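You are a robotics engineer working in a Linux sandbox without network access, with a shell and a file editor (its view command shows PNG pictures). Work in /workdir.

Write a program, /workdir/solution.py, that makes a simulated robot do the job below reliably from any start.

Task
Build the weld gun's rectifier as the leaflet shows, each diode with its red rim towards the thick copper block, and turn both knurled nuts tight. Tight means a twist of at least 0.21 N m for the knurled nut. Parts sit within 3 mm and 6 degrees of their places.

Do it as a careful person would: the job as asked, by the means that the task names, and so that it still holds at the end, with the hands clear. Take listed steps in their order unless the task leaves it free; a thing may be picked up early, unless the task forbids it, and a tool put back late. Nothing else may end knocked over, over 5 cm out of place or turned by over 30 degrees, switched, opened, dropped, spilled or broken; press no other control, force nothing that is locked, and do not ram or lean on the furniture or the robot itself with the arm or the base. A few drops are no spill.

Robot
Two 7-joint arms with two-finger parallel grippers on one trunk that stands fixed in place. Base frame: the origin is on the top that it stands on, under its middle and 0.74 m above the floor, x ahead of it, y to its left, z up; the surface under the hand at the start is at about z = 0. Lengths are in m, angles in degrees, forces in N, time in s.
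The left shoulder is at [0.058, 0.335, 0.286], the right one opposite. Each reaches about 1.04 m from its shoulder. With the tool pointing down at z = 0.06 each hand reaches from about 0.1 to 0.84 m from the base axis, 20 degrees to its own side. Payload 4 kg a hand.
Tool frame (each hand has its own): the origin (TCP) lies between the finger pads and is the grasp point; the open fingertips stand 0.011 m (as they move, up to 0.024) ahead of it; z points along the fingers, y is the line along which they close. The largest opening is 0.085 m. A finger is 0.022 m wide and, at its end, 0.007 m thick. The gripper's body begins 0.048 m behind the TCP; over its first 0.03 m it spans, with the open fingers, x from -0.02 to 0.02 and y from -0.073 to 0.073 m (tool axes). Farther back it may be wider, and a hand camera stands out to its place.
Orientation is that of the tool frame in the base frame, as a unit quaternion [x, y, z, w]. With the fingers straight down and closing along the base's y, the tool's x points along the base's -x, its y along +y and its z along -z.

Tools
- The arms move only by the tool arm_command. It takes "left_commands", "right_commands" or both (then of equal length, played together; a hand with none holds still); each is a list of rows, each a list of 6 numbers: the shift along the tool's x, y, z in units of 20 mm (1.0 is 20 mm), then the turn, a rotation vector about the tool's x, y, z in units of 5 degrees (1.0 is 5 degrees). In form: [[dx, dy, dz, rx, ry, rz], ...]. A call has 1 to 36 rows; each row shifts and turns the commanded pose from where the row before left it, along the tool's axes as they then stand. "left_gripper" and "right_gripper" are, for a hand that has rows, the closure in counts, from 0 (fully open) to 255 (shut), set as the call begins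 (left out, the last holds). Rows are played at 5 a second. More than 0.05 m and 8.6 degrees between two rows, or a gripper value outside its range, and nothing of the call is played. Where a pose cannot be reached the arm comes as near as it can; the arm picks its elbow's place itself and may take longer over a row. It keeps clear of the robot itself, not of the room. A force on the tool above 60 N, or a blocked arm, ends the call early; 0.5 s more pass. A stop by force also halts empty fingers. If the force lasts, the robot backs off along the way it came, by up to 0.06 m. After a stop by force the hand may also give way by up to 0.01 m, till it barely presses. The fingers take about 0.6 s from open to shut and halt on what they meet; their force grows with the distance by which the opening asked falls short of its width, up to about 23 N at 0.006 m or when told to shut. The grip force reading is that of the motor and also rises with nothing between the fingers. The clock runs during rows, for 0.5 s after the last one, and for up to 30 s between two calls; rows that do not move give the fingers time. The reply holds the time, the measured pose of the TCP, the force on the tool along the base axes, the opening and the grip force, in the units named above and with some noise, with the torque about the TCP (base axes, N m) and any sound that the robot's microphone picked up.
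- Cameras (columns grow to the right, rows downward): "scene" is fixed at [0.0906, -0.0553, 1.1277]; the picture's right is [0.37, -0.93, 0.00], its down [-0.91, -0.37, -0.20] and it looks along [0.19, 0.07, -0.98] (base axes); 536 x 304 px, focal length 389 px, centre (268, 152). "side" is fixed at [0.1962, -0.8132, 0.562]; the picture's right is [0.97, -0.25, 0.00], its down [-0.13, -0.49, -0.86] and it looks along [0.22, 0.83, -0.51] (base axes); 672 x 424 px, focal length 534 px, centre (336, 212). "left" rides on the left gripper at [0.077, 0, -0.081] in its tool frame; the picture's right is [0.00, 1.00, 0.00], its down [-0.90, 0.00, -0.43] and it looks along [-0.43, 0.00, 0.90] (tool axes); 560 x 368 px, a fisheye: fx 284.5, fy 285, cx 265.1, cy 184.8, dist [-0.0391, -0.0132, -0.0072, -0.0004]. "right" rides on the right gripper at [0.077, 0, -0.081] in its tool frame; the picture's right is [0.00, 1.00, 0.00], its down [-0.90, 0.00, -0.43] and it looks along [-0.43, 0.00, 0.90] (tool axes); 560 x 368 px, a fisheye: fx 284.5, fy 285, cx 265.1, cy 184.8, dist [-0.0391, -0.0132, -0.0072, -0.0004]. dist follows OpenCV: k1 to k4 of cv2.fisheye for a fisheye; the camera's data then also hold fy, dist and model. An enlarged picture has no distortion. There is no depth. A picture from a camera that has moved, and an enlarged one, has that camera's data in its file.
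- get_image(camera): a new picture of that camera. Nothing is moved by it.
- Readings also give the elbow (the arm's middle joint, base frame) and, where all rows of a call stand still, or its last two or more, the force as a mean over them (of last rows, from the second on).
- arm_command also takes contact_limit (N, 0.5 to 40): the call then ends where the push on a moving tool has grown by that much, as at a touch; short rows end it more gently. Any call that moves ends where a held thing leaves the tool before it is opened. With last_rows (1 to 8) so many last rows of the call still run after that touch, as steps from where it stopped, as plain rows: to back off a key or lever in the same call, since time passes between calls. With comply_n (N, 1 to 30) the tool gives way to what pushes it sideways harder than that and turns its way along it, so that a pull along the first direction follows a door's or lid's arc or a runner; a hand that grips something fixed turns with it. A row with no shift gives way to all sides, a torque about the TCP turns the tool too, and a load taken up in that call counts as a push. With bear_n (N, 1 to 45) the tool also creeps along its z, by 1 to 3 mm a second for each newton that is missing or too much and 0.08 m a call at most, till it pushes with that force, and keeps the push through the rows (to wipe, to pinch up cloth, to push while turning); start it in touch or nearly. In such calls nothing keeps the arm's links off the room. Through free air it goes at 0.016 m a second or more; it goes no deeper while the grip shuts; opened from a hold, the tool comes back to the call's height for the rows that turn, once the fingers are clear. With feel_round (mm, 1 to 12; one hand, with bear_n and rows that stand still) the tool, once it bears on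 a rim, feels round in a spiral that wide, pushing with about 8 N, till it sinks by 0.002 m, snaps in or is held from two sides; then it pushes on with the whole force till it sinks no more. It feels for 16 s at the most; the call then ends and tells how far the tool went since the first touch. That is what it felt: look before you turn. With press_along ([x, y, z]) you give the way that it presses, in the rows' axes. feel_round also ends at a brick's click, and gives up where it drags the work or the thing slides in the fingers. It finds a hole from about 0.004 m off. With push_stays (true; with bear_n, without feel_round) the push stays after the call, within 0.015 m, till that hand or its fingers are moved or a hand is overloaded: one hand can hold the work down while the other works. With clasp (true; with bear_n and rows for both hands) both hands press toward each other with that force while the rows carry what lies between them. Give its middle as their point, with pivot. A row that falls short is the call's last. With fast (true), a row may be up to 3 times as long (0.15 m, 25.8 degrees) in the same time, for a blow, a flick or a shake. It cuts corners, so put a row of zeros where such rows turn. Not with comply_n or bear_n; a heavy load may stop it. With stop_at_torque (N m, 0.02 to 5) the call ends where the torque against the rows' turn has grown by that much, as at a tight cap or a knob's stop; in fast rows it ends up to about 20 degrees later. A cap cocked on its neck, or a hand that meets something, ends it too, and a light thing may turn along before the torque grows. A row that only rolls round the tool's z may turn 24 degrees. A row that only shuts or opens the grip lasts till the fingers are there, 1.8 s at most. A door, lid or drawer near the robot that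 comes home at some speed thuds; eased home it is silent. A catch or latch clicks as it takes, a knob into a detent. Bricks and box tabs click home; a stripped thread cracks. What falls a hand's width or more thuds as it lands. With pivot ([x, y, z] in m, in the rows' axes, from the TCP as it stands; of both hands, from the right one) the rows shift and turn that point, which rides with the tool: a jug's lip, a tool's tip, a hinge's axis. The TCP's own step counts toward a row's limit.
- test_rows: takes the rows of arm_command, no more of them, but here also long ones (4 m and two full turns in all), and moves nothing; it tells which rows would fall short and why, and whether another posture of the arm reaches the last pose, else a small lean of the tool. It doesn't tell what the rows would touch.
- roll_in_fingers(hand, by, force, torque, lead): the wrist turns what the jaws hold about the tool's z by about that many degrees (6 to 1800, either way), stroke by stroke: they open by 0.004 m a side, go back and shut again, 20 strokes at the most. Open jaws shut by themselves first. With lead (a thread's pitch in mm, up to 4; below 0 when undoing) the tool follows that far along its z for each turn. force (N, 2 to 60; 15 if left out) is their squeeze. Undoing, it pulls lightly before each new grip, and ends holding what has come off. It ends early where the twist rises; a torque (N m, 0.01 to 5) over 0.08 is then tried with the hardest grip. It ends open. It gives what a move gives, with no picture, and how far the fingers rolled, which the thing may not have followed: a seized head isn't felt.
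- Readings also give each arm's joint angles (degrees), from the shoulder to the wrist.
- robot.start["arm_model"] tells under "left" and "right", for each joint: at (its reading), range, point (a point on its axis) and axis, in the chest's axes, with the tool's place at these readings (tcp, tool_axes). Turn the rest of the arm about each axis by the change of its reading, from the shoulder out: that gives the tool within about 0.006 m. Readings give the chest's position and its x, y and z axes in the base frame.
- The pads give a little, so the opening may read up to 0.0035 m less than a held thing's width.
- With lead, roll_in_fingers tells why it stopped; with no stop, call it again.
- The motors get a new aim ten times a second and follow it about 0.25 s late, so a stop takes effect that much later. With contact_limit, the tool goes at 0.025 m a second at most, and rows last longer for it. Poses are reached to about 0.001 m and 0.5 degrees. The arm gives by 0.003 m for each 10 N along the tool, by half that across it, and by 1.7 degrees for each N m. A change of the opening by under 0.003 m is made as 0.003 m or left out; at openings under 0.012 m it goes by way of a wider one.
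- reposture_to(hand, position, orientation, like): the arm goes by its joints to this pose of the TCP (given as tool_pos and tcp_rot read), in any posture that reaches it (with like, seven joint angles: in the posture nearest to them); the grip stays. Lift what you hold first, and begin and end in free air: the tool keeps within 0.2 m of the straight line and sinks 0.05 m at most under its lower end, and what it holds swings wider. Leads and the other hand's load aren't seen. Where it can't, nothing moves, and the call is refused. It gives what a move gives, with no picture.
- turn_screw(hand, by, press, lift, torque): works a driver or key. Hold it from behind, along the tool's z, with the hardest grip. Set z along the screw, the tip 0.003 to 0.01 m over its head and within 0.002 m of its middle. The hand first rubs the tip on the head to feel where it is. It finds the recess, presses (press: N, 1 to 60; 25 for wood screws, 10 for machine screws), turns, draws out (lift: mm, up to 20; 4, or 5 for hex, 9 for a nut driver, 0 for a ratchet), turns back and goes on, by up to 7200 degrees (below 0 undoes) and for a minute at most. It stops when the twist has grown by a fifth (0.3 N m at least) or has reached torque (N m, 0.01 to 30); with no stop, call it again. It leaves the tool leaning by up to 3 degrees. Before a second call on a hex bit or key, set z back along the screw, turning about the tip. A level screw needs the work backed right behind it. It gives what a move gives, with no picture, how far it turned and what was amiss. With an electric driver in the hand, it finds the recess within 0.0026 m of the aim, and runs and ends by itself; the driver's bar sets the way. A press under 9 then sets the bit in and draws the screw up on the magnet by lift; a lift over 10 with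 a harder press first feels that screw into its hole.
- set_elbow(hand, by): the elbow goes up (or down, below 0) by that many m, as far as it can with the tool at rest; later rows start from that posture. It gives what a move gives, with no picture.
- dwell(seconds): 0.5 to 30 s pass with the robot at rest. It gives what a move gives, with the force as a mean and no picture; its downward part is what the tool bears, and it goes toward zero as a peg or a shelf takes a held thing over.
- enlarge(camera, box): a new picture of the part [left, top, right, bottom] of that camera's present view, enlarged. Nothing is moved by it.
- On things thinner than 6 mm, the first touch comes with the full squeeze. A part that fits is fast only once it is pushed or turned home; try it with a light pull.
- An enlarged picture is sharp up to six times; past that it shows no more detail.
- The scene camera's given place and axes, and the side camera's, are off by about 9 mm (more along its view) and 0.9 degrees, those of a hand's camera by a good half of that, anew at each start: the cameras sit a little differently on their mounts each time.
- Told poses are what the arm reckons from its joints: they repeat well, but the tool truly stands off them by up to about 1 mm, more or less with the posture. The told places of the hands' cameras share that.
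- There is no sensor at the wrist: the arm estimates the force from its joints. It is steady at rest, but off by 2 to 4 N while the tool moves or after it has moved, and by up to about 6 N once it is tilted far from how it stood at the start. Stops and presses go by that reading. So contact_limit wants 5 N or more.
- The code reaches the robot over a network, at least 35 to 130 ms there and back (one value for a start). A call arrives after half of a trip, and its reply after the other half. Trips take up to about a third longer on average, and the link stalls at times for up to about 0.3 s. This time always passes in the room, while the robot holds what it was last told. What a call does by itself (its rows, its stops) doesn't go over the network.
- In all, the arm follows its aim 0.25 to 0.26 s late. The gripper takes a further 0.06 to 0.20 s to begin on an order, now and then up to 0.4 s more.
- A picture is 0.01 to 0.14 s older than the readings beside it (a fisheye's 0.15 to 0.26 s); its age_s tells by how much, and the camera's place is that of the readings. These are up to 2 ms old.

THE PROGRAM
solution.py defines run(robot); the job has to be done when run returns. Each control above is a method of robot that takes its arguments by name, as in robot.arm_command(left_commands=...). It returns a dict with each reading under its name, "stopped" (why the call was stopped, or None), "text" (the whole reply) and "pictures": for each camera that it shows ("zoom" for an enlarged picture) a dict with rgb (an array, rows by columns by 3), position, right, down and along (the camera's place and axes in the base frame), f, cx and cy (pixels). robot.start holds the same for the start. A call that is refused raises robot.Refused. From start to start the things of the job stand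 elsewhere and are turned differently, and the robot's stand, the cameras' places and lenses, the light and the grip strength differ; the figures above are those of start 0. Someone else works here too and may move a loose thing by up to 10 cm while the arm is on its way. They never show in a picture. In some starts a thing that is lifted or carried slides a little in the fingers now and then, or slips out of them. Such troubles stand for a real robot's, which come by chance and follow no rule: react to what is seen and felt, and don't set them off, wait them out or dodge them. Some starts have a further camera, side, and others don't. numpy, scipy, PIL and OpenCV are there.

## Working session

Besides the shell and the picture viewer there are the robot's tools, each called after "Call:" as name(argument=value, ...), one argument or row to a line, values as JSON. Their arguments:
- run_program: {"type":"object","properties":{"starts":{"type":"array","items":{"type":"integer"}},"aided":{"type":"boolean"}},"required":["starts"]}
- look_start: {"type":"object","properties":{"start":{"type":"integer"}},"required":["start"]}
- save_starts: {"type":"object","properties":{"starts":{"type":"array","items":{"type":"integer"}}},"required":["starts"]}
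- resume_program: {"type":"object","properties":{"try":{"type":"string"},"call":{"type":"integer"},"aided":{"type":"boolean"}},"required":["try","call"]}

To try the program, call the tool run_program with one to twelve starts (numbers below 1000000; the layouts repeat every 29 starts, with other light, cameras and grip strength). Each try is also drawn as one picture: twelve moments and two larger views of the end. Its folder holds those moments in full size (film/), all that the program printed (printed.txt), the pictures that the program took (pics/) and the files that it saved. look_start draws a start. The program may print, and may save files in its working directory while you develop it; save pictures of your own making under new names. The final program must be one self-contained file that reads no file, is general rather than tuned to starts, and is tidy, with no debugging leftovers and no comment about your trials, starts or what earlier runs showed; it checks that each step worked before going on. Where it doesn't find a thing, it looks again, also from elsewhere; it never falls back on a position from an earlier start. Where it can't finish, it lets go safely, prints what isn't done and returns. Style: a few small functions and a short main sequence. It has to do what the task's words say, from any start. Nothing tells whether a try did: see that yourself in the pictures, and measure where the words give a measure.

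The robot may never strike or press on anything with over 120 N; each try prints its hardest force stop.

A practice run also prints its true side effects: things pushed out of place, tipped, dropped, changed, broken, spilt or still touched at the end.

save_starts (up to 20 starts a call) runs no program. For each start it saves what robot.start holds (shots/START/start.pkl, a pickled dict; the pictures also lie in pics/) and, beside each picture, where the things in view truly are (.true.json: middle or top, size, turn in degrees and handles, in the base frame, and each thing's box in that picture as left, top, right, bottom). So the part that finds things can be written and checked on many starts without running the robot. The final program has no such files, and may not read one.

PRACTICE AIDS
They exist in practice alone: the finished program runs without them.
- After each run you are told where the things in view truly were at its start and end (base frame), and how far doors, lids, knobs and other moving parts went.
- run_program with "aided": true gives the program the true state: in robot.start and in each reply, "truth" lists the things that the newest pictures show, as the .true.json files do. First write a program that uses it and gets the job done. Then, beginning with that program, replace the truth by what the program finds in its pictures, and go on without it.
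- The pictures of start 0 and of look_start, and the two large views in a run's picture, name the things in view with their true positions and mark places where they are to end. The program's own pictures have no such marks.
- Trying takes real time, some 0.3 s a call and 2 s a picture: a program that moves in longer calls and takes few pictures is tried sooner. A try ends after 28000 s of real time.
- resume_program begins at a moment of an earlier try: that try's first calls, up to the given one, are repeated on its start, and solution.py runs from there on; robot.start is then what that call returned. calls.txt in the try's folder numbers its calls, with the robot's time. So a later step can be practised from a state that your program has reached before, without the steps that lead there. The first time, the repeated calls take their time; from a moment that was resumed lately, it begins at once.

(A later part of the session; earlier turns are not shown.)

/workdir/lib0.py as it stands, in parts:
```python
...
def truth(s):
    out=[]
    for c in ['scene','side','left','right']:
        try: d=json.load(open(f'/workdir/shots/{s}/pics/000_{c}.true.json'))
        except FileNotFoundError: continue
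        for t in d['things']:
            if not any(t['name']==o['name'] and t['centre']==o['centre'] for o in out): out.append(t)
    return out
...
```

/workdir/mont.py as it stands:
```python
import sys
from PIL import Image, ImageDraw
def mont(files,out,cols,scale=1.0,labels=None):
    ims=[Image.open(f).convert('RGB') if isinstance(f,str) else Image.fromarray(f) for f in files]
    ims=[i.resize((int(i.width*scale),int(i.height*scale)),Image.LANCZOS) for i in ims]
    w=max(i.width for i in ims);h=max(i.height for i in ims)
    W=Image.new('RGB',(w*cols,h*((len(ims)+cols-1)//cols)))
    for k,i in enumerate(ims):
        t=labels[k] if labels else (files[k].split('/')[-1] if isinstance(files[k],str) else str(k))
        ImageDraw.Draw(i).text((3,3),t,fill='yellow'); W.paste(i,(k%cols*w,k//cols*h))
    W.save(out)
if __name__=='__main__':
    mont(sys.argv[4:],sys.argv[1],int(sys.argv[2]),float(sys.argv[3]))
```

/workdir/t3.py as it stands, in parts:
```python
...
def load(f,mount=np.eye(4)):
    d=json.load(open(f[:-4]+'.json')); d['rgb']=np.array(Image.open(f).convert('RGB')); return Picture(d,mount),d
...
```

```bash
cd /workdir; cat src/g_*.py
```

```text
# ---------------------------------------------------------------- choosing a hand and a grasp

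PAD = dots(range(-11, 12), [0], range(-30, 1))
LEAST_ROOM, AMPLE_ROOM = 1.5 * MM, 12 * MM
LEANS = (0, 15, 30, 45, 55)
MIDDLE = flat(0.4, 0)
OVER_STUDS = (STUD_TOP + 14) * MM
Pick = namedtuple('Pick', 'merit arm part pose grasp')


@contextmanager
def imagine(thing, **changes):
    """Lets plans be made as if the thing were changed in this way."""
    real = {name: getattr(thing, name) for name in changes}
    vars(thing).update(changes)
    try:
        yield
    finally:
        vars(thing).update(real)


def grasps(part, lean):
    """Tool frames in the part's own frame that put the middle of the pads on it."""
    kind = part.kind
    tips = max(kind.tips * MM, 1.2 * MM - part.pose[2, 3])
    tilted = tool_frame([0, 0, 0], 0, lean)
    pad = moved(tilted @ shift(z=fingertips(kind.width * MM)), PAD)
    up = tips - pad[:, 2].min()
    along = pad[pad[:, 2] + up < part.shape.height, 0].mean()
    return [flat(*np.multiply(kind.grip, MM), yaw) @ shift(-along, 0, up) @ tilted for yaw in kind.yaws]


def alike(kind, pose):
    return [pose @ turn(z=angle) for angle in range(0, 360, kind.period or 15)]


def merit(arm, part, tools):
    """The room that the opened hand has in the first pose, less a little for a far-turned wrist; -1 out of reach."""
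    if not all(reaches(arm.side, tool) for tool in tools):
        return -1.0
    room = clearance(arm.side, tools[0], part.kind.gape, arm.cell.obstacles(part))
    return min(room, AMPLE_ROOM) * (1 - abs(posture(arm.side, tools[0])[5]) / 600)


def best_pick(arm, part, grasp):
    """Of the poses in which the part looks the same, the one for which this grasp works best."""
    def rate(tool):
        return merit(arm, part, [tool, raised(tool, part.kind.lift), tool @ shift(z=-0.08)])
    return max((Pick(rate(pose @ grasp), arm, part, pose, grasp) for pose in alike(part.kind, part.pose)), key=first)


def best_place(arm, part, grasp, place):
    """The same for putting it down: the merit and the pose."""
    def rate(tool):
        return merit(arm, part, [raised(tool, 4 * MM), raised(tool, OVER_STUDS - place[2, 3] if place[2, 3] else 0.03)])
    return max(((rate(pose @ grasp), pose) for pose in alike(part.kind, place)), key=first)


def choose_pick(cell, parts, leans, then):
    """The least leaning way to take one of the parts for which then(pick) tells a merit too, or None."""
    for lean in leans:
        picks = [best_pick(arm, part, grasp) for part in parts for arm in cell.arms
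                 for side in {lean, -lean} for grasp in grasps(part, side)]
        rated = [(pick.merit + after - 2 * MM * is_parked(pick.arm), pick) for pick in picks
                 if pick.merit > LEAST_ROOM and (after := then(pick)) > LEAST_ROOM]
        if rated:
            return max(rated, key=first)[1]
    return None


def place_of(cell, step):
    return cell.base.pose @ step.place


def serves(arm, step):
    """How well the hand can do that step when it points straight down."""
    part = Part(step.kind, place_of(arm.cell, step))
    return max(best_place(arm, part, grasp, part.pose)[0] for grasp in grasps(part, 0))


def base_is_served(cell):
    with imagine(cell, parts=[cell.base]):
        return all(any(serves(arm, step) > LEAST_ROOM for arm in cell.arms) for step in STEPS)


def direct_pick(cell, parts, step):
    """A pick that takes one of the parts to its place, or else to the other hand for turning over."""
    def to_place(pick):
        return best_place(pick.arm, pick.part, pick.grasp, place_of(cell, step))[0]

    def to_other_hand(pick):
        return 2 * LEAST_ROOM + max(0.0, serves(pick.arm.other, step))

    ready = [part for part in parts if part.kind is step.kind]
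    if ready:
        return choose_pick(cell, ready, (0,) if step.kind is NUT else (0, 10, 20), to_place)
    return choose_pick(cell, parts, (0,), to_other_hand)


def any_pick(cell, parts):
    return choose_pick(cell, parts, LEANS, lambda _: AMPLE_ROOM)


def free_spots(cell, part):
    """Places on the bench with room for the part, from the middle between the arms outwards."""
    spots = [shift(*p) for p in dots(range(200, 621, 40), range(-280, 281, 40), [0])]
    obstacles = cell.obstacles(part)
    for spot in sorted(spots, key=lambda spot: apart(spot, MIDDLE)):
        for yaw in range(0, max(part.kind.period, 1), 45):
            if gap(part.shape, spot @ turn(z=yaw), obstacles) > 0.025:
                yield spot @ turn(z=yaw)


def rough_picks(cell, part):
    """Ways to take a long part that are good enough to slide it: off its middle, and askew."""
    kinds, width = [part.kind], part.kind.width - 2 * part.kind.grip[1]
    if part.kind.period and part.kind is not BASE:
        kinds = [replace(part.kind, width=width, grip=(x, 0), yaws=(skew, 180 + skew), spare=14 + 0.7 * abs(skew))
                 for skew in (0, 15, -15, 30, -30) for x in (0, 30, -30, 47, -47)]
    for kind in kinds:
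        handle = Part(kind, part.pose) if kind is not part.kind else part
        picks = [best_pick(arm, handle, grasp) for lean in LEANS + (-15, -30) for arm in cell.arms
                 for grasp in grasps(handle, lean)]
        yield from (pick for pick in picks if pick.merit > 2 * LEAST_ROOM)


def plan_slide(cell, part, suits):
    """A rough pick and the hand's way along the bench that brings the part to where suits() holds."""
    picks, obstacles = list(islice(rough_picks(cell, part), 12)), cell.obstacles(part)
    least = min(gap(part.shape, part.pose, obstacles), 8 * MM) - MM
    moves = product(np.arange(0.04, 0.22, 0.03), range(0, 360, 30), (0, 25, -25, 50, -50))
    for distance, direction, yaw in sorted(moves, key=lambda move: move[0] + abs(move[2]) * MM):
        goal = shift(*moved(turn(z=direction), [distance, 0, 0])) @ part.pose @ turn(z=yaw)
        way = line(part.pose, goal, 0.01)
        if (apart(goal, MIDDLE) > max(0.25, apart(part.pose, MIDDLE)) or gap(part.shape, goal, obstacles) < 0.015
                or any(gap(part.shape, pose, obstacles) < least for pose in way)):
            continue
        for pick in picks:
            tools = [raised(pose @ inverse(part.pose) @ pick.pose @ pick.grasp, 3 * MM) for pose in way]
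            if all(reaches(pick.arm.side, tool) for tool in tools) and all(
                    clearance(pick.arm.side, tool, pick.part.kind.gape, obstacles) > LEAST_ROOM for tool in tools):
                with imagine(part, pose=goal):
                    if suits():
                        return pick, tools
                break
    raise Trouble(f'the {part.kind.name} cannot be brought within reach')
```

```bash
cd /workdir; cat src/h_*.py
```

```text
# ---------------------------------------------------------------- picking up and putting down

def forget(cell, part):
    cell.parts.remove(part)
    for arm in cell.arms:
        arm.load = None if arm.load is part else arm.load


def move_part(cell, part, pose):
    """Notes the part's new pose; the stack goes with the tie plate."""
    for rider in cell.stack if part.kind is BASE else ():
        rider.pose = pose @ inverse(part.pose) @ rider.pose
    part.pose = pose


def locate(arm, part, span, slack=ON_BENCH):
    """Measures where a standing part is. Returns whether it was seen."""
    pose, score, _ = examine(arm, part, span, slack)
    if score > 0.4:
        move_part(arm.cell, part, levelled(pose, part.pose[2, 3]))
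    return score > 0.4


def check_hold(arm):
    """Measures how the load sits in the fingers."""
    part = arm.load
    if not arm.gripping:
        raise Trouble(f'the {part.kind.name} is not in the fingers')
    part.pose = arm.tool @ arm.hold
    pose, score, _ = examine(arm, part, 6 * MM, IN_HAND)
    if score < 0.35:
        raise Trouble(f'the {part.kind.name} has shifted in the fingers')
    arm.hold = inverse(arm.tool) @ pose


def grip(arm, part, grasp):
    """Feels its way from just above onto the part, and shuts the fingers."""
    arm.settle(part.pose @ grasp @ shift(z=-0.025), within=0.6 * MM)
    arm.feel(part.pose @ grasp, 3 * MM)
    if np.linalg.norm((arm.tool - part.pose @ grasp)[:3, 3]) > 2.5 * MM:
        raise Trouble(f'something is in the way of the {part.kind.name}')
    arm.jaws(0)
    hold = inverse(arm.tool) @ part.pose
    arm.load, arm.hold = part, shift(y=inverse(grasp)[1, 3] - hold[1, 3]) @ hold
    log(' grip', arm.side[0], part.kind.name, arm.opening * 1000, arm.read('wrist_force'))
    if not arm.gripping:
        raise Trouble(f'the fingers did not close on the {part.kind.name}')


def take(pick):
    """Goes to the part, looking at it on the way in, and grips it."""
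    _, arm, part, part.pose, grasp = pick
    arm.jaws(part.kind.gape)
    travel(arm, part.pose @ grasp @ shift(z=-0.08))
    for span in (15 * MM, 4 * MM):
        if not locate(arm, part, span):
            forget(arm.cell, part)
            raise Trouble(f'the {part.kind.name} is not where it was')
        arm.slide(part.pose @ grasp @ shift(z=-0.04), 0.01)
    grip(arm, part, grasp)


def pick_up(pick):
    take(pick)
    if pick.arm.slide(raised(pick.arm.tool, pick.part.kind.lift), 0.006):
        raise Trouble(f'the {pick.part.kind.name} did not come up')
    check_hold(pick.arm)


def slide_part(cell, part, suits):
    """Slides a part along the bench to where suits() holds, and looks for it anew."""
    pick, tools = plan_slide(cell, part, suits)
    arm, kind = pick.arm, part.kind
    log('SLIDE', kind.name, arm.side, pick.pose @ pick.grasp, tools[-1], pick.part.kind.grip, pick.part.kind.yaws)
    part.kind = pick.part.kind
    try:
        take(pick._replace(part=part))
        arm.follow(line(arm.tool, raised(arm.tool, 3 * MM)) + tools[1:], contact_limit=20)
        arm.feel(raised(arm.tool, -3 * MM))
        let_go(arm, arm.tool @ arm.hold)
    finally:
        part.kind = kind
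    forget(cell, part)


def lower(arm, pose):
    """Lowers the load, the last millimetres slowly, till it touches. Returns how far it stays above the pose."""
    tool = pose @ inverse(arm.hold)
    if arm.tool[2, 3] - tool[2, 3] < 8 * MM or not arm.feel(raised(tool, 5 * MM), 4 * MM):
        arm.feel(raised(tool, -4 * MM))
    log(' low', arm.side[0], arm.tool @ arm.hold, arm.read('wrist_force'))
    return arm.tool[2, 3] - tool[2, 3]


def let_go(arm, pose):
    """Opens the fingers, notes the part at that pose and draws the hand back."""
    part, arm.load = arm.load, None
    arm.jaws(part.kind.gape)
    part.pose = pose
    arm.slide(arm.tool @ shift(z=-0.06), 0.012)
    return part


def put_aside(arm, suits):
    """Puts the load down on a free spot at which suits() holds."""
    part, grasp = arm.load, inverse(arm.hold)
    for spot in free_spots(arm.cell, part):
        room, spot = best_place(arm, part, grasp, spot)
        with imagine(part, pose=spot):
            if room < AMPLE_ROOM / 2 or not suits():
                continue
        log('ASIDE', spot)
        travel(arm, raised(spot, 0.04) @ grasp)
        if lower(arm, spot) < 5 * MM:
            let_go(arm, spot)
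            return
        arm.slide(raised(spot, 0.04) @ grasp)
    raise Trouble(f'there is no room to put the {part.kind.name} down')


def hand_over(giver):
    """Passes a diode to the other hand, which takes it from the other face. Returns that hand."""
    cell, taker, part = giver.cell, giver.other, giver.load
    side = np.sign(giver.shoulder[1])
    travel(giver, tool_frame([0.4, 0, 0.46], -90 * side, 90))
    check_hold(giver)
    over = shift(z=part.shape.height) @ turn(x=180) @ turn(z=90)
    part.kind = TURNED_OVER[part.kind]
    part.shape, giver.hold = part.kind.shape, giver.hold @ over
    grasp, = grasps(part, 0)
    part.pose = min((giver.tool @ giver.hold @ turn(z=angle) for angle in (0, 180)),
                    key=lambda pose: abs(posture(taker.side, pose @ grasp)[5]))
    taker.jaws(part.kind.gape)
    go(taker, part.pose @ grasp @ shift(z=-0.08))
    for slack in (ANYHOW, (2, 2, 2, 1, 1, 0)):
        pose, score, _ = examine(taker, part, 4 * MM, slack)
        if score < 0.35:
            raise Trouble('the diode was not seen in the other hand')
        part.pose = shift(*(pose - part.pose)[:3, 3]) @ part.pose
        taker.slide(part.pose @ grasp @ shift(z=-0.04), 0.01)
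    grip(taker, part, grasp)
    giver.load = None
    giver.jaws(OPEN)
    giver.slide(giver.tool @ shift(z=-0.07), 0.012)
    check_hold(taker)
    return taker


# ---------------------------------------------------------------- building the stack

NEAR = (1.5, 1.5, 1, 0, 0, 0.5)
SEARCH = [(0, 0), (0, 0), (1, 0), (-1, 0), (0, 1), (0, -1), (1, 1), (-1, -1), (1, -1), (-1, 1)]


def view_base(arm, tool):
    """Measures the tie plate from high above the tool's pose, looking past the load."""
    base = arm.cell.base
    for span in (15 * MM, 110 * MM, 15 * MM):
        view = tool_frame([*base.pose[:2, 3], 0.26], yaw_of(tool)) @ shift(-0.073)
        travel(arm, overhead(arm.side, view, 0))
        if locate(arm, base, span) and span < 0.1:
            return
    raise Trouble('the tie plate is not where it was')


def line_up(arm, step):
    """Brings the load just above its guide. Returns its place, in the tie plate's frame."""
    cell, part = arm.cell, arm.load
    base = cell.base
    place = inverse(base.pose) @ best_place(arm, part, inverse(arm.hold), place_of(cell, step))[1]
    view_base(arm, base.pose @ place @ inverse(arm.hold))
    if step.gate < step.place[2, 3] + 5 * MM:
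        below = cell.stack[-1]
        if not locate(arm, below, 3 * MM):
            raise Trouble(f'the {below.kind.name} is not in its place')
        place[:2, 3] = (inverse(base.pose) @ below.pose)[:2, 3]
    check_hold(arm)
    go(arm, raised(base.pose @ place, OVER_STUDS - place[2, 3]) @ inverse(arm.hold))
    check_hold(arm)
    arm.settle(raised(base.pose @ place, OVER_STUDS - place[2, 3]) @ inverse(arm.hold), within=0.7 * MM)
    if arm.feel(raised(base.pose @ place, step.gate + 5 * MM - place[2, 3]) @ inverse(arm.hold), 3 * MM):
        raise Trouble(f'the {part.kind.name} caught on a stud')
    return place


def seat(arm, step):
    """Lowers the load over its guide; where it catches, it lifts it and tries close by. Returns where it sits."""
    base, place = arm.cell.base, line_up(arm, step)
    travel_down = step.gate - place[2, 3]
    for dx, dy in SEARCH:
        check_hold(arm)
        if step.kind is not YOKE:
            locate(arm, base, 2 * MM, NEAR)
        pose = base.pose @ place @ shift(dx * MM, dy * MM)
        arm.settle(raised(pose, travel_down + 4 * MM) @ inverse(arm.hold))
        caught = arm.feel(raised(pose, max(travel_down - 6 * MM, -4 * MM)) @ inverse(arm.hold))
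        left = (arm.tool @ arm.hold)[2, 3] - pose[2, 3] if caught else lower(arm, pose)
        log(' seat', step.kind.name, caught, left * 1000, arm.tool @ arm.hold, arm.read('wrist_force'))
        if left < min(0.55 * travel_down, 4 * MM) or step.kind is NUT:
            return base.pose @ place
        arm.slide(raised(pose, travel_down + 5 * MM) @ inverse(arm.hold), 6 * MM)
    raise Trouble(f'the {step.kind.name} does not go down to its place')


def fit(arm, step):
    """Builds the load in and looks whether it sits."""
    cell = arm.cell
    pose = seat(arm, step)
    if step.kind is NUT:
        turn_nut(arm, 0.06)
    part = let_go(arm, pose)
    arm.slide(raised(arm.tool, max(0.0, 0.15 - arm.tool[2, 3])))
    if not locate(arm, part, 3 * MM, (2, 2, 1, 0, 0, 2)) or apart(part.pose, place_of(cell, step)) > 3 * MM:
        log('NOT IN PLACE', part.kind.name)
    part.built_in = True
    if sum(p.kind is SLEEVE for p in cell.stack) == 2:
        cell.base.shape = SLEEVED_TIE


def turn_nut(arm, torque):
    for _ in range(4):
        reply = arm.cell.robot.roll_in_fingers(hand=arm.side, by=1800, torque=torque, lead=1.25)
        arm.cell.readings.update(reply)
        log('ROLL', reply['stopped'], reply['text'][:600], arm.tool)
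        if reply['stopped']:
            return


def fetch(cell, step):
    """Picks up a part for the step, or else makes that possible."""
    survey(cell)
    parts = [part for part in cell.parts if part.kind in (step.kind, TURNED_OVER.get(step.kind)) and not part.built_in]
    if not parts or missing(cell, [BASE]):
        raise Trouble(f'the {step.kind.name if not parts else BASE.name} was not found')
    if not cell.stack and not base_is_served(cell):
        slide_part(cell, cell.base, lambda: base_is_served(cell))
    elif pick := direct_pick(cell, parts, step) or any_pick(cell, parts):
        log('PICK', step.kind.name, pick.arm.side, pick.pose @ pick.grasp, pick.merit)
        pick_up(pick)
    else:
        slide_part(cell, parts[0], lambda: any_pick(cell, parts[:1]))


def advance(cell, step):
    """Does the next thing that the step needs: fetch, turn over, put aside or fit. Tells whether it is done."""
    arm = next((arm for arm in cell.arms if arm.load), None)
    if arm is None:
        fetch(cell, step)
        return False
    part, upright = arm.load, arm.hold[2, 2] < -0.99
    if part.kind is not step.kind and upright:
        hand_over(arm)
    elif (part.kind is step.kind and (upright or step.kind is not NUT)
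          and best_place(arm, part, inverse(arm.hold), place_of(cell, step))[0] > LEAST_ROOM):
        fit(arm, step)
    else:
        put_aside(arm, lambda: direct_pick(cell, [part], step))
    return part.built_in


def recover(cell):
    for arm in cell.arms:
        if arm.load and not arm.gripping:
            forget(cell, arm.load)
            arm.jaws(arm.opening + 0.014)
        if arm.tool[2, 3] < 0.17:
            arm.slide(raised(arm.tool, 0.17 - arm.tool[2, 3]), 0.01)


def run(robot):
    cell = Cell(robot)
    for arm in cell.arms:
        arm.slide(overhead(arm.side, arm.tool, 0.36))
    find_leaflet(cell)
    for arm in cell.arms[::-1]:
        calibrate(arm)
    cell.parts, cell.stands = [], []
    for step in STEPS:
        for _ in range(10):
            try:
                if advance(cell, step):
                    break
            except Trouble as trouble:
                log('TROUBLE', trouble)
                recover(cell)
        else:
            raise Trouble('gave up')
    for arm in cell.arms:
        park(arm)
```

```bash
cd /workdir; grep -n "PICK diode" -A45 runs/013_start0/log.txt | cut -c1-200 | head -80; ls runs/013_start0 | head -20
```

```text
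155:301 PICK diode right (196.6 -96.4 22.9 y44.9 t0.0) 0.012 
156-306  go r (196.6 -96.4 102.9 y44.9 t0.0) elbow 0.03 [ 49  17 -13 135   9  29 -24] 
157-306   see r diode (196.1 -97.5 -0.0 y44.7 t0.0) d [-1.1 -0.4 -0.0 | 0.0 0.0 -0.3] score 0.90 edges 0.90 #82
158-308   see r diode (197.0 -97.5 -0.1 y44.9 t0.0) d [0.6 -0.7 -0.1 | 0.0 -0.0 0.2] score 0.91 edges 0.93 #83
159-318  grip r diode 46.700 [-0.6  0.3  0.1] 
160-320   see r diode (196.3 -98.4 29.7 y44.9 t0.3) d [-0.5 -0.3 -0.5 | 0.1 -0.3 -0.0] score 0.77 edges 0.77 #84
161-323  go r (196.7 8.3 260.0 y61.1 t0.0) elbow 0.03 [ 50  12 -22 103   5  66 -12] 
162-323   see r tie plate (231.9 72.4 0.2 y61.6 t0.0) d [0.1 0.2 0.2 | -0.0 -0.0 0.0] score 0.91 edges 0.91 #85
163-323   see r sleeve (212.2 36.2 12.0 y61.6 t0.0) d [0.1 0.2 0.0 | -0.0 0.0 -0.0] score 0.71 edges 0.71 #86
164-323   see r diode (195.1 8.0 236.4 y61.9 t0.2) d [0.1 0.3 -0.0 | -0.0 -0.0 -0.0] score 0.78 edges 0.78 #87
165-325  go r (212.6 37.0 148.2 y61.1 t0.2) elbow 0.05 [ 53  25 -19 109  11  48 -17] 
166-325   see r diode (213.4 35.8 125.0 y61.3 t0.2) d [-0.0 -0.2 0.1 | 0.1 0.2 -0.0] score 0.76 edges 0.76 #88
167-329 TROUBLE the diode caught on a stud 
168-332  go r (196.7 8.5 260.0 y61.2 t0.0) elbow 0.03 [ 49  12 -22 103   5  66 -12] 
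169-332   see r tie plate (231.7 72.3 0.1 y61.6 t0.0) d [-0.2 0.1 0.1 | -0.0 0.0 0.0] score 0.90 edges 0.90 #89
170-332   see r sleeve (212.1 36.0 12.0 y61.6 t0.0) d [-0.1 -0.1 0.0 | 0.0 -0.0 -0.0] score 0.80 edges 0.80 #90
171-332   see r diode (196.4 7.8 237.5 y61.3 t0.0) d [0.9 -0.1 -0.0 | 0.0 0.2 0.0] score 0.31 edges 0.31 #91
172-332 TROUBLE the diode has shifted in the fingers 
173-334  go r (196.5 8.3 260.0 y61.2 t0.0) elbow 0.03 [ 49  12 -22 103   5  66 -11] 
174-334   see r tie plate (232.0 72.1 0.1 y61.5 t0.0) d [-0.0 -0.3 0.1 | -0.0 0.0 -0.0] score 0.86 edges 0.86 #92
175-334   see r sleeve (212.5 36.0 12.0 y61.5 t0.0) d [0.3 -0.1 0.0 | 0.0 0.0 -0.0] score 0.81 edges 0.81 #93
176-334   see r diode (197.4 8.0 236.8 y61.8 t0.6) d [0.8 -0.1 0.2 | 0.0 0.2 -0.0] score 0.31 edges 0.31 #94
177-334 TROUBLE the diode has shifted in the fingers 
178-336  go r (196.8 8.2 260.0 y61.1 t0.0) elbow 0.03 [ 49  12 -22 103   5  66 -12] 
179-336   see r tie plate (231.9 72.1 0.1 y61.6 t0.0) d [-0.1 0.1 0.1 | 0.0 0.0 0.0] score 0.90 edges 0.90 #95
180-336   see r sleeve (212.1 35.7 12.0 y61.5 t0.0) d [-0.3 0.2 0.0 | -0.0 -0.0 -0.0] score 0.71 edges 0.71 #96
181-336   see r diode (197.4 8.0 236.7 y61.3 t0.1) d [0.7 -0.2 0.2 | 0.0 0.2 0.0] score 0.30 edges 0.30 #97
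182-336 TROUBLE the diode has shifted in the fingers 
183-337  go r (196.6 8.1 260.0 y61.2 t0.0) elbow 0.03 [ 50  12 -22 103   5  66 -12] 
184-337   see r tie plate (231.9 72.2 0.2 y61.6 t0.0) d [0.2 0.1 0.2 | -0.0 -0.0 -0.0] score 0.90 edges 0.90 #98
185-337   see r sleeve (212.1 36.1 12.0 y61.5 t0.0) d [0.2 0.0 0.0 | -0.0 0.0 -0.0] score 0.76 edges 0.76 #99
186-337   see r diode (196.6 7.9 237.3 y61.8 t0.5) d [1.0 -0.0 0.3 | 0.0 0.3 0.0] score 0.27 edges 0.27 #100
187-337 TROUBLE the diode has shifted in the fingers 
188-339  go r (196.6 8.3 260.0 y61.1 t0.0) elbow 0.03 [ 49  12 -22 103   5  66 -12] 
189-339   see r tie plate (231.8 72.1 0.2 y61.6 t0.0) d [-0.2 0.0 0.2 | -0.0 0.0 0.0] score 0.85 edges 0.85 #101
190-339   see r sleeve (212.3 35.9 12.0 y61.6 t0.0) d [0.0 -0.2 0.0 | 0.0 0.0 -0.0] score 0.71 edges 0.71 #102
191-339   see r diode (197.3 8.0 236.7 y61.3 t0.1) d [0.5 -0.1 -0.0 | 0.0 0.2 -0.0] score 0.31 edges 0.31 #103
192-339 TROUBLE the diode has shifted in the fingers 
193-341  go r (196.6 8.2 260.0 y61.2 t0.0) elbow 0.03 [ 49  12 -22 103   5  66 -12] 
194-341   see r tie plate (232.0 72.3 0.1 y61.6 t0.0) d [0.3 -0.1 0.1 | 0.0 -0.0 -0.0] score 0.89 edges 0.89 #104
195-341   see r sleeve (212.2 36.1 12.0 y61.5 t0.0) d [-0.2 0.2 0.0 | -0.0 -0.0 -0.0] score 0.76 edges 0.76 #105
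196-341   see r diode (196.5 7.9 237.2 y61.3 t0.5) d [1.0 0.0 0.3 | -0.0 0.2 0.0] score 0.27 edges 0.27 #106
197-341 TROUBLE the diode has shifted in the fingers 
198-343  go r (196.8 8.4 260.0 y61.2 t0.0) elbow 0.03 [ 50  12 -22 103   5  66 -12] 
199-343   see r tie plate (232.0 72.0 0.1 y61.5 t0.0) d [-0.3 -0.2 0.1 | -0.0 0.0 -0.0] score 0.91 edges 0.91 #107
200-343   see r sleeve (212.5 35.8 12.0 y61.5 t0.0) d [0.3 -0.2 -0.0 | -0.0 0.0 -0.1] score 0.87 edges 0.87 #108
calls.txt
film
film.png
log.txt
pics
printed.txt
see001.jpg
see002.jpg
see003.jpg
see004.jpg
see005.jpg
see006.jpg
see007.jpg
see008.jpg
see009.jpg
see010.jpg
see011.jpg
see012.jpg
see013.jpg
see014.jpg
```

```bash
cd /workdir; grep -n "PICK sleeve" -A22 runs/013_start18/log.txt | cut -c1-200 | head -50
```

```text
115:158 PICK sleeve right (236.8 221.3 74.7 y74.9 t0.0) 0.012 
116-166  go r (236.8 221.3 154.7 y74.9 t0.0) elbow 0.00 [73 44  1 70  0 66  3] 
117-166   see r sleeve (234.9 222.7 6.0 y74.9 t0.0) d [0.9 2.3 -0.0 | 0.0 0.0 -0.0] score 0.34 edges 0.38 #62
118-166 TROUBLE the sleeve is not where it was 
119-172  go r (360.0 -200.0 460.0 y0.0 t20.0) elbow 0.04 [ 57 -11  18  91  16  84 -39] 
120-172   see r sleeve (235.2 407.0 6.0 y0.0 t0.0) d [0.5 5.5 -0.0 | 0.0 0.0 0.0] score 0.05 edges 0.06 #63
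121-172   see r sleeve (234.5 402.1 6.0 y0.0 t0.0) d [-0.2 0.1 0.0 | 0.0 -0.0 0.0] score 0.06 edges 0.09 #64
122-172   see r sleeve (236.8 171.9 6.0 y0.1 t0.0) d [-6.3 9.5 0.0 | 0.0 -0.0 0.1] score 0.60 edges 0.74 #65
123:172 PICK sleeve right (236.8 171.9 74.7 y90.1 t0.0) 0.006 
124-179  go r (236.8 171.9 154.7 y90.1 t0.0) elbow 0.01 [70 38  0 82  0 60 20] 
125-179   see r sleeve (234.9 175.0 6.0 y90.1 t0.0) d [3.1 1.9 -0.0 | 0.0 0.0 0.0] score 0.51 edges 0.52 #66
126-181   see r sleeve (234.9 174.1 6.0 y90.1 t0.0) d [-1.0 0.0 0.0 | 0.0 0.0 0.0] score 0.54 edges 0.56 #67
127-191  grip r sleeve 14.000 [-1.7 -0.7  0.3] 
128-194   see r sleeve (234.8 171.3 81.9 y90.3 t0.8) d [-2.2 0.2 -0.2 | 0.2 0.8 0.0] score 0.82 edges 0.82 #68
129-197  go r (308.0 59.3 260.0 y46.9 t0.0) elbow 0.02 [65 23 11 87 -4 70 -7] 
130-197   see r tie plate (358.6 111.8 -0.1 y106.9 t0.0) d [-1.0 -0.4 -0.1 | -0.0 -0.0 -0.0] score 0.80 edges 0.84 #69
131-197   see r sleeve (303.7 56.8 190.6 y46.6 t0.4) d [-0.6 0.5 -0.1 | -0.1 -0.3 -0.0] score 0.83 edges 0.83 #70
132-200  go r (373.4 73.2 193.8 y46.9 t0.6) elbow 0.02 [59 32 11 84 -6 64  0] 
133-200   see r sleeve (370.9 70.9 125.1 y46.6 t0.2) d [0.0 -0.3 0.1 | 0.3 -0.1 -0.0] score 0.88 edges 0.88 #71
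134-201   see r sleeve (370.9 72.4 116.1 y47.1 t0.2) d [0.2 0.2 -0.0 | -0.1 -0.0 -0.0] score 0.77 edges 0.77 #72
135-201   see r tie plate (358.5 112.0 -0.2 y107.0 t0.0) d [0.3 0.0 -0.2 | -0.0 -0.0 0.1] score 0.74 edges 0.78 #73
136-217  low r (371.4 72.0 12.7 y46.6 t0.2) [-1.5  0.3  0.1] 
137-217  seat sleeve False 0.705 (371.4 72.0 12.7 y46.6 t0.2) [-1.5  0.3  0.1] 
138-222   see r sleeve (371.4 72.0 12.5 y47.0 t0.0) d [0.6 -0.4 0.5 | -0.0 0.0 0.1] score 0.87 edges 0.94 #74
139:222 PICK sleeve right (236.5 173.7 74.7 y74.9 t0.0) 0.008 
140-226  go r (236.5 173.7 154.7 y74.9 t0.0) elbow 0.00 [72 38  3 81 -2 61  6] 
141-226   see r sleeve (236.2 173.7 6.0 y74.9 t0.0) d [-0.1 0.3 0.0 | -0.0 -0.0 -0.0] score 0.00 edges 0.05 #75
142-226 TROUBLE the sleeve is not where it was 
143-231  go r (360.0 -200.0 460.0 y0.0 t20.0) elbow 0.04 [ 60 -12  20  91  17  84 -40] 
144-231   see r sleeve (234.4 403.0 6.0 y0.0 t0.0) d [0.0 -0.0 -0.0 | 0.0 -0.0 0.0] score 0.05 edges 0.07 #76
145-231   see r sleeve (234.5 403.0 6.0 y0.0 t0.0) d [-0.2 0.1 -0.0 | 0.0 -0.0 0.0] score 0.05 edges 0.07 #77
146-231   see r sleeve (237.1 220.1 6.0 y-0.2 t0.0) d [-1.6 8.3 -0.0 | -0.0 0.0 -0.2] score 0.70 edges 0.77 #78
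147:231 PICK sleeve right (237.1 220.1 74.7 y74.8 t0.0) 0.012 
148-237  go r (237.1 220.1 154.7 y74.8 t0.0) elbow 0.00 [74 43  4 70 -3 66  5] 
149-237   see r sleeve (235.5 222.3 6.0 y74.8 t0.0) d [1.7 2.1 -0.0 | 0.0 -0.0 -0.1] score 0.38 edges 0.39 #79
150-237 TROUBLE the sleeve is not where it was 
151-243  go r (360.0 -200.0 460.0 y0.0 t20.0) elbow 0.04 [ 61 -12  20  92  17  84 -40] 
152-243   see r sleeve (232.9 403.7 6.0 y-0.0 t0.0) d [-0.0 0.4 0.0 | -0.0 -0.0 -0.0] score 0.05 edges 0.08 #80
153-243   see r sleeve (234.9 407.9 6.0 y0.0 t0.0) d [2.0 5.0 0.0 | -0.0 -0.0 0.0] score 0.04 edges 0.05 #81
154-243   see r sleeve (236.9 220.1 6.0 y-0.3 t0.0) d [-1.8 9.2 0.0 | -0.0 0.0 -0.3] score 0.71 edges 0.77 #82
155:243 PICK sleeve right (236.9 220.1 74.7 y74.7 t0.0) 0.012 
156-250  go r (236.9 220.1 154.7 y74.7 t0.0) elbow 0.00 [74 44  4 70 -3 66  5] 
157-250   see r sleeve (235.1 222.9 6.0 y74.7 t0.0) d [2.2 2.5 0.0 | 0.0 0.0 0.0] score 0.40 edges 0.42 #83
158-250 TROUBLE the sleeve is not where it was 
159-255  go r (360.0 -200.0 460.0 y0.0 t20.0) elbow 0.04 [ 61 -12  20  92  17  84 -40] 
160-255   see r sleeve (234.7 407.1 6.0 y0.0 t0.0) d [1.8 4.6 -0.0 | -0.0 0.0 0.0] score 0.05 edges 0.06 #84
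161-255   see r sleeve (234.8 407.1 6.0 y0.0 t0.0) d [1.7 4.8 -0.0 | -0.0 0.0 0.0] score 0.04 edges 0.05 #85
162-255   see r sleeve (236.7 220.3 6.0 y-0.5 t0.0) d [-2.0 8.3 0.0 | -0.0 0.0 -0.5] score 0.71 edges 0.77 #86
163:255 PICK sleeve right (236.7 220.3 74.7 y74.5 t0.0) 0.012 
164-262  go r (236.7 220.3 154.7 y74.5 t0.0) elbow 0.01 [75 44  5 70 -4 66  5] 
```

```bash
cd /workdir; r=runs/013_start18; python3 mont.py tmp/m.png 3 0.8 $r/see062.jpg $r/see065.jpg $r/see066.jpg runs/013_start0/see088.jpg runs/013_start0/see091.jpg runs/013_start0/see089.jpg; python3 -c "
from PIL import Image; print(Image.open('tmp/m.png').size)"
```

```text
(1344, 896)
```

View /workdir/tmp/m.png

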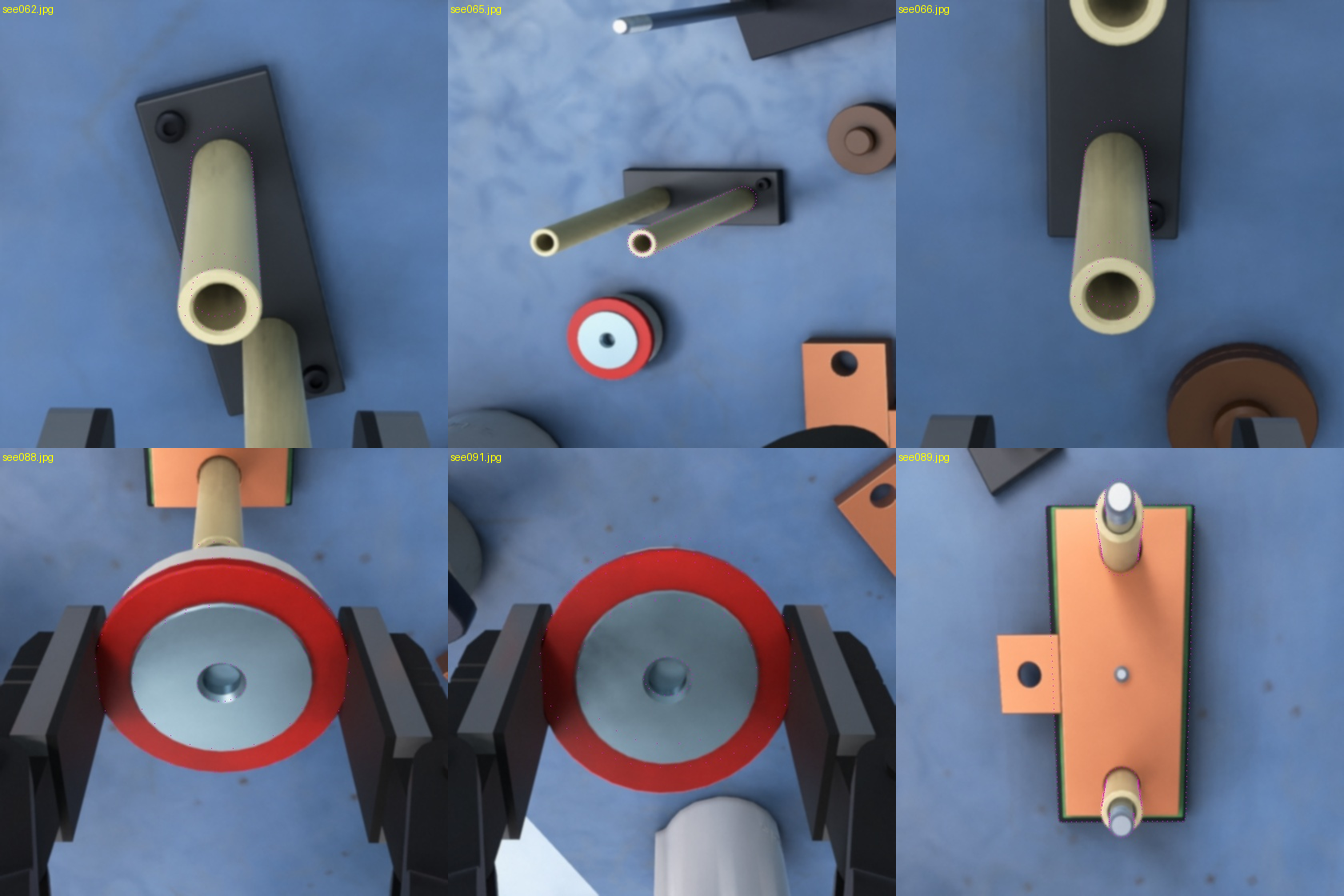

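```bash
cd /workdir; cat lib0.py | head -40; python3 - <<'E'
import json,glob
for s in range(29):
    fs=glob.glob(f'shots/{s}/pics/*scene*.true.json') or glob.glob(f'shots/{s}/**/*.true.json',recursive=True)
    d=json.load(open(fs[0]))
    if s==18: print(json.dumps(d)[:1500])
    break
E
ls shots | tr '\n' ' '; ls shots/18 shots/18/pics
```

```text
import json,pickle,glob,numpy as np
def truth(s):
    out=[]
    for c in ['scene','side','left','right']:
        try: d=json.load(open(f'/workdir/shots/{s}/pics/000_{c}.true.json'))
        except FileNotFoundError: continue
        for t in d['things']:
            if not any(t['name']==o['name'] and t['centre']==o['centre'] for o in out): out.append(t)
    return out
def start(s): return pickle.load(open(f'/workdir/shots/{s}/start.pkl','rb'))
0 1 10 11 12 13 14 15 16 17 18 19 2 20 21 22 23 24 25 26 27 28 29 3 30 31 32 33 34 35 36 37 38 39 4 40 41 42 43 44 45 46 47 48 5 6 7 8 9 shots/18:
pics
start.pkl

shots/18/pics:
000_left.json
000_left.png
000_left.true.json
000_right.json
000_right.png
000_right.true.json
000_scene.json
000_scene.png
000_scene.true.json
000_side.json
000_side.png
000_side.true.json
```

```bash
cd /workdir; python3 - <<'E'
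from lib0 import *
print(truth(18)[0])
import collections
Z=collections.defaultdict(lambda: collections.defaultdict(list))
for s in range(49):
    for t in truth(s):
        Z[t['name']][(round(t['centre'][2]*1000), tuple(sorted(round(x*1000) for x in t['size']))[-1])].append(s)
for n in Z:
    print(n, {k:(v if len(v)<12 else len(v)) for k,v in Z[n].items()})
E
```

```text
{'name': 'tie plate', 'centre': [0.359, 0.111, 0.056], 'size': [0.116, 0.056, 0.111], 'yaw': -73.0, 'tilt': 0, 'foot_top_z': [0.0, 0.111], 'box': [298, 142, 327, 181]}
tie plate {(56, 116): 49}
insulating sleeve {(43, 75): 98}
insulating board {(16, 112): 49}
thin copper plate {(6, 108): 98}
welding diode {(7, 48): 98}
thick copper block {(8, 108): 49}
thrust puck {(7, 40): 49}
disc spring {(17, 44): 49}
steel yoke {(6, 116): 49}
knurled nut {(9, 28): 98}
leaflet {(133, 420): 49}
```

```bash
cd /workdir; cat t3.py; cat off.py; grep -n mount runs/013_start18/log.txt | sed -n '8p;16p'; ls runs/013_start18/pics | grep zoom.png | sed -n '60,68p'; sed -n 95,115p runs/013_start18/log.txt | cut -c1-160
```

```text
exec(open('/workdir/off.py').read())
from mont import mont
import json
from PIL import Image
def load(f,mount=np.eye(4)):
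    d=json.load(open(f[:-4]+'.json')); d['rgb']=np.array(Image.open(f).convert('RGB')); return Picture(d,mount),d
if __name__=='__main__':
  L=pickle.load(open('runs/006_start0/log.pkl','rb')) if 0 else None
  fs=sorted(glob.glob('runs/011_start0/pics/*zoom.png'))
  M=twist([.57e-3,3.6e-3,-3.54e-3,-.16,-.57,-.4]); ims=[]
  for n,c,z in ((43,(.236,.195),.006),(40,(.43,-.085),.008),(33,(.43,.25),.006)):
    p,d=load(fs[n-1],M)
    g=np.mgrid[-.07:.07:420j,-.07:.07:420j].transpose(1,2,0); P=np.dstack([c[0]-g[...,0],c[1]-g[...,1],np.full((420,420),z)])
    im=cv2.remap(d['rgb'],p.project(P).astype(np.float32),None,cv2.INTER_LINEAR); im=(255*(im/255)**.6).astype(np.uint8)
    for k in range(0,420,30): im[k,::4]=(255,255,0); im[::4,k]=(255,255,0)
    ims.append(im)
  mont(ims,'tmp/m.png',3,1.0)
# offline cell built from the true layout
import glob
for f in sorted(glob.glob('/workdir/src/[a-z]_*.py')): exec(compile(open(f).read(),f,'exec'))
from lib0 import truth, start
np.set_printoptions(precision=3,suppress=True,linewidth=200)
def log(*a,**k): pass
NAME={'tie plate':BASE,'insulating sleeve':SLEEVE,'insulating board':BOARD,'thin copper plate':PLATE,'welding diode':DIODE,'thick copper block':BLOCK,'thrust puck':PUCK,'disc spring':SPRING,'steel yoke':YOKE,'knurled nut':NUT}
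class R: pass
def all_truth(s):
    T=truth(s)
    if s+29<=48:
        for t in truth(s+29):
            if not any(t['name']==o['name'] and np.linalg.norm(np.subtract(t['centre'],o['centre']))<.01 for o in T): T.append(t)
    return T
def make_cell(s):
    r=R(); r.start=start(s); cell=Cell(r); T=all_truth(s)
    t=[t for t in T if t['name']=='leaflet'][0]; pose=flat(*t['centre'][:2],t['yaw']+90)@shift(-.097)
    cell.leaflet=pose
    cell.fixed+=[(LEAFLET,pose@LEAFLET_UPRIGHT),(WALL,flat(*moved(pose,[.1,0,0])[:2],90*round(yaw_of(pose)/90)))]
    for t in T:
        k=NAME.get(t['name'])
        if k:
            h,st=STANDS.get(k,(0,None)); p=flat(*t['centre'][:2],t['yaw']+180*(k is BLOCK),h*MM)@shift(*-k.shape.middle[:2])
            cell.parts.append(Part(k,p))
            if st: cell.stands.append((st,raised(p,-h*MM)))
    return cell
45:82   mount [ 0.07  2.49 12.93  0.66 -0.19 -0.09] 0.121 
70:123   mount [-1.28 -4.71  9.14 -0.52 -0.29  0.15] 0.308 
134_zoom.png
135_zoom.png
139_zoom.png
143_zoom.png
144_zoom.png
145_zoom.png
149_zoom.png
151_zoom.png
160_zoom.png
134   see l sleeve (236.8 221.3 6.0 y-0.1 t0.0) d [-3.8 -0.1 -0.0 | 0.0 -0.0 -0.1] score 0.61 edges 0.65 #47
141  go l (560.0 200.0 480.0 y0.0 t42.0) elbow 0.01 [ 25   1   1  88  20  53 -31] 
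141   see l yoke (642.8 -241.1 -0.0 y134.7 t0.0) d [5.7 -0.4 -0.0 | -0.0 -0.0 -0.3] score 0.12 edges 0.17 #48
141   see l yoke (1177.0 -569.3 0.0 y126.6 t0.0) d [-0.2 0.3 0.0 | 0.0 -0.0 0.6] score 0.22 edges 0.29 #49
141   see l yoke (327.1 -633.8 0.0 y-1.2 t0.0) d [-0.2 5.9 0.0 | 0.0 0.0 -1.2] score 0.01 edges 0.01 #50
141   see l yoke (1180.0 -394.5 -0.0 y136.4 t0.0) d [3.4 0.2 -0.0 | 0.0 0.0 1.4] score 0.22 edges 0.30 #51
146  go l (658.4 330.0 724.1 y0.0 t62.0) elbow 0.00 [ 7  8 10 50 -3 61  2] 
149  go r (360.0 -200.0 460.0 y0.0 t20.0) elbow 0.01 [ 34 -10   1  91  11  83 -33] 
149   see r thick copper block (205.4 -315.9 -0.0 y-118.5 t0.0) d [1.0 0.3 -0.0 | 0.0 0.0 -1.5] score 0.48 edges 0.50 #52
149   see r yoke (168.0 -130.5 -0.0 y32.6 t0.0) d [0.7 -2.4 -0.0 | -0.0 -0.0 -3.4] score 0.37 edges 0.37 #53
149   see r yoke (-21.1 738.9 -0.0 y13.0 t0.0) d [-2.2 9.1 -0.0 | 0.0 -0.0 4.0] score 0.06 edges 0.07 #54
149   see r yoke (231.6 -684.2 0.0 y54.2 t0.0) d [-0.4 -0.7 0.0 | -0.0 0.0 0.2] score 0.02 edges 0.04 #55
154  go r (560.0 -200.0 480.0 y0.0 t42.0) elbow 0.00 [ 29   1   5  89  20  53 -30] 
154   see r yoke (1190.8 456.2 0.0 y107.8 t0.0) d [0.3 0.4 0.0 | -0.0 -0.0 -0.2] score 0.06 edges 0.08 #56
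154   see r yoke (1203.9 520.5 0.0 y53.8 t0.0) d [7.1 1.2 0.0 | -0.0 0.0 -0.2] score 0.07 edges 0.09 #57
154   see r yoke (505.5 357.0 0.0 y125.6 t0.0) d [-1.1 -4.4 0.0 | 0.0 -0.0 8.6] score 0.04 edges 0.08 #58
154   see r yoke (438.5 523.2 -0.0 y134.5 t0.0) d [5.0 0.2 -0.0 | -0.0 0.0 -0.5] score 0.05 edges 0.09 #59
158  go r (420.0 -360.0 420.0 y40.0 t5.0) elbow 0.00 [ 8  4 18 82 -5 91 49] 
158   see r yoke (167.7 -129.2 -0.0 y33.4 t0.0) d [1.3 -1.9 -0.0 | -0.0 -0.0 -2.6] score 0.46 edges 0.46 #60
158   see r knurled nut (65.9 -149.8 -0.0 y-0.0 t0.0) d [-2.1 0.7 -0.0 | 0.0 0.0 -0.0] score 0.69 edges 0.69 #61
158 PICK sleeve right (236.8 221.3 74.7 y74.9 t0.0) 0.012 
```

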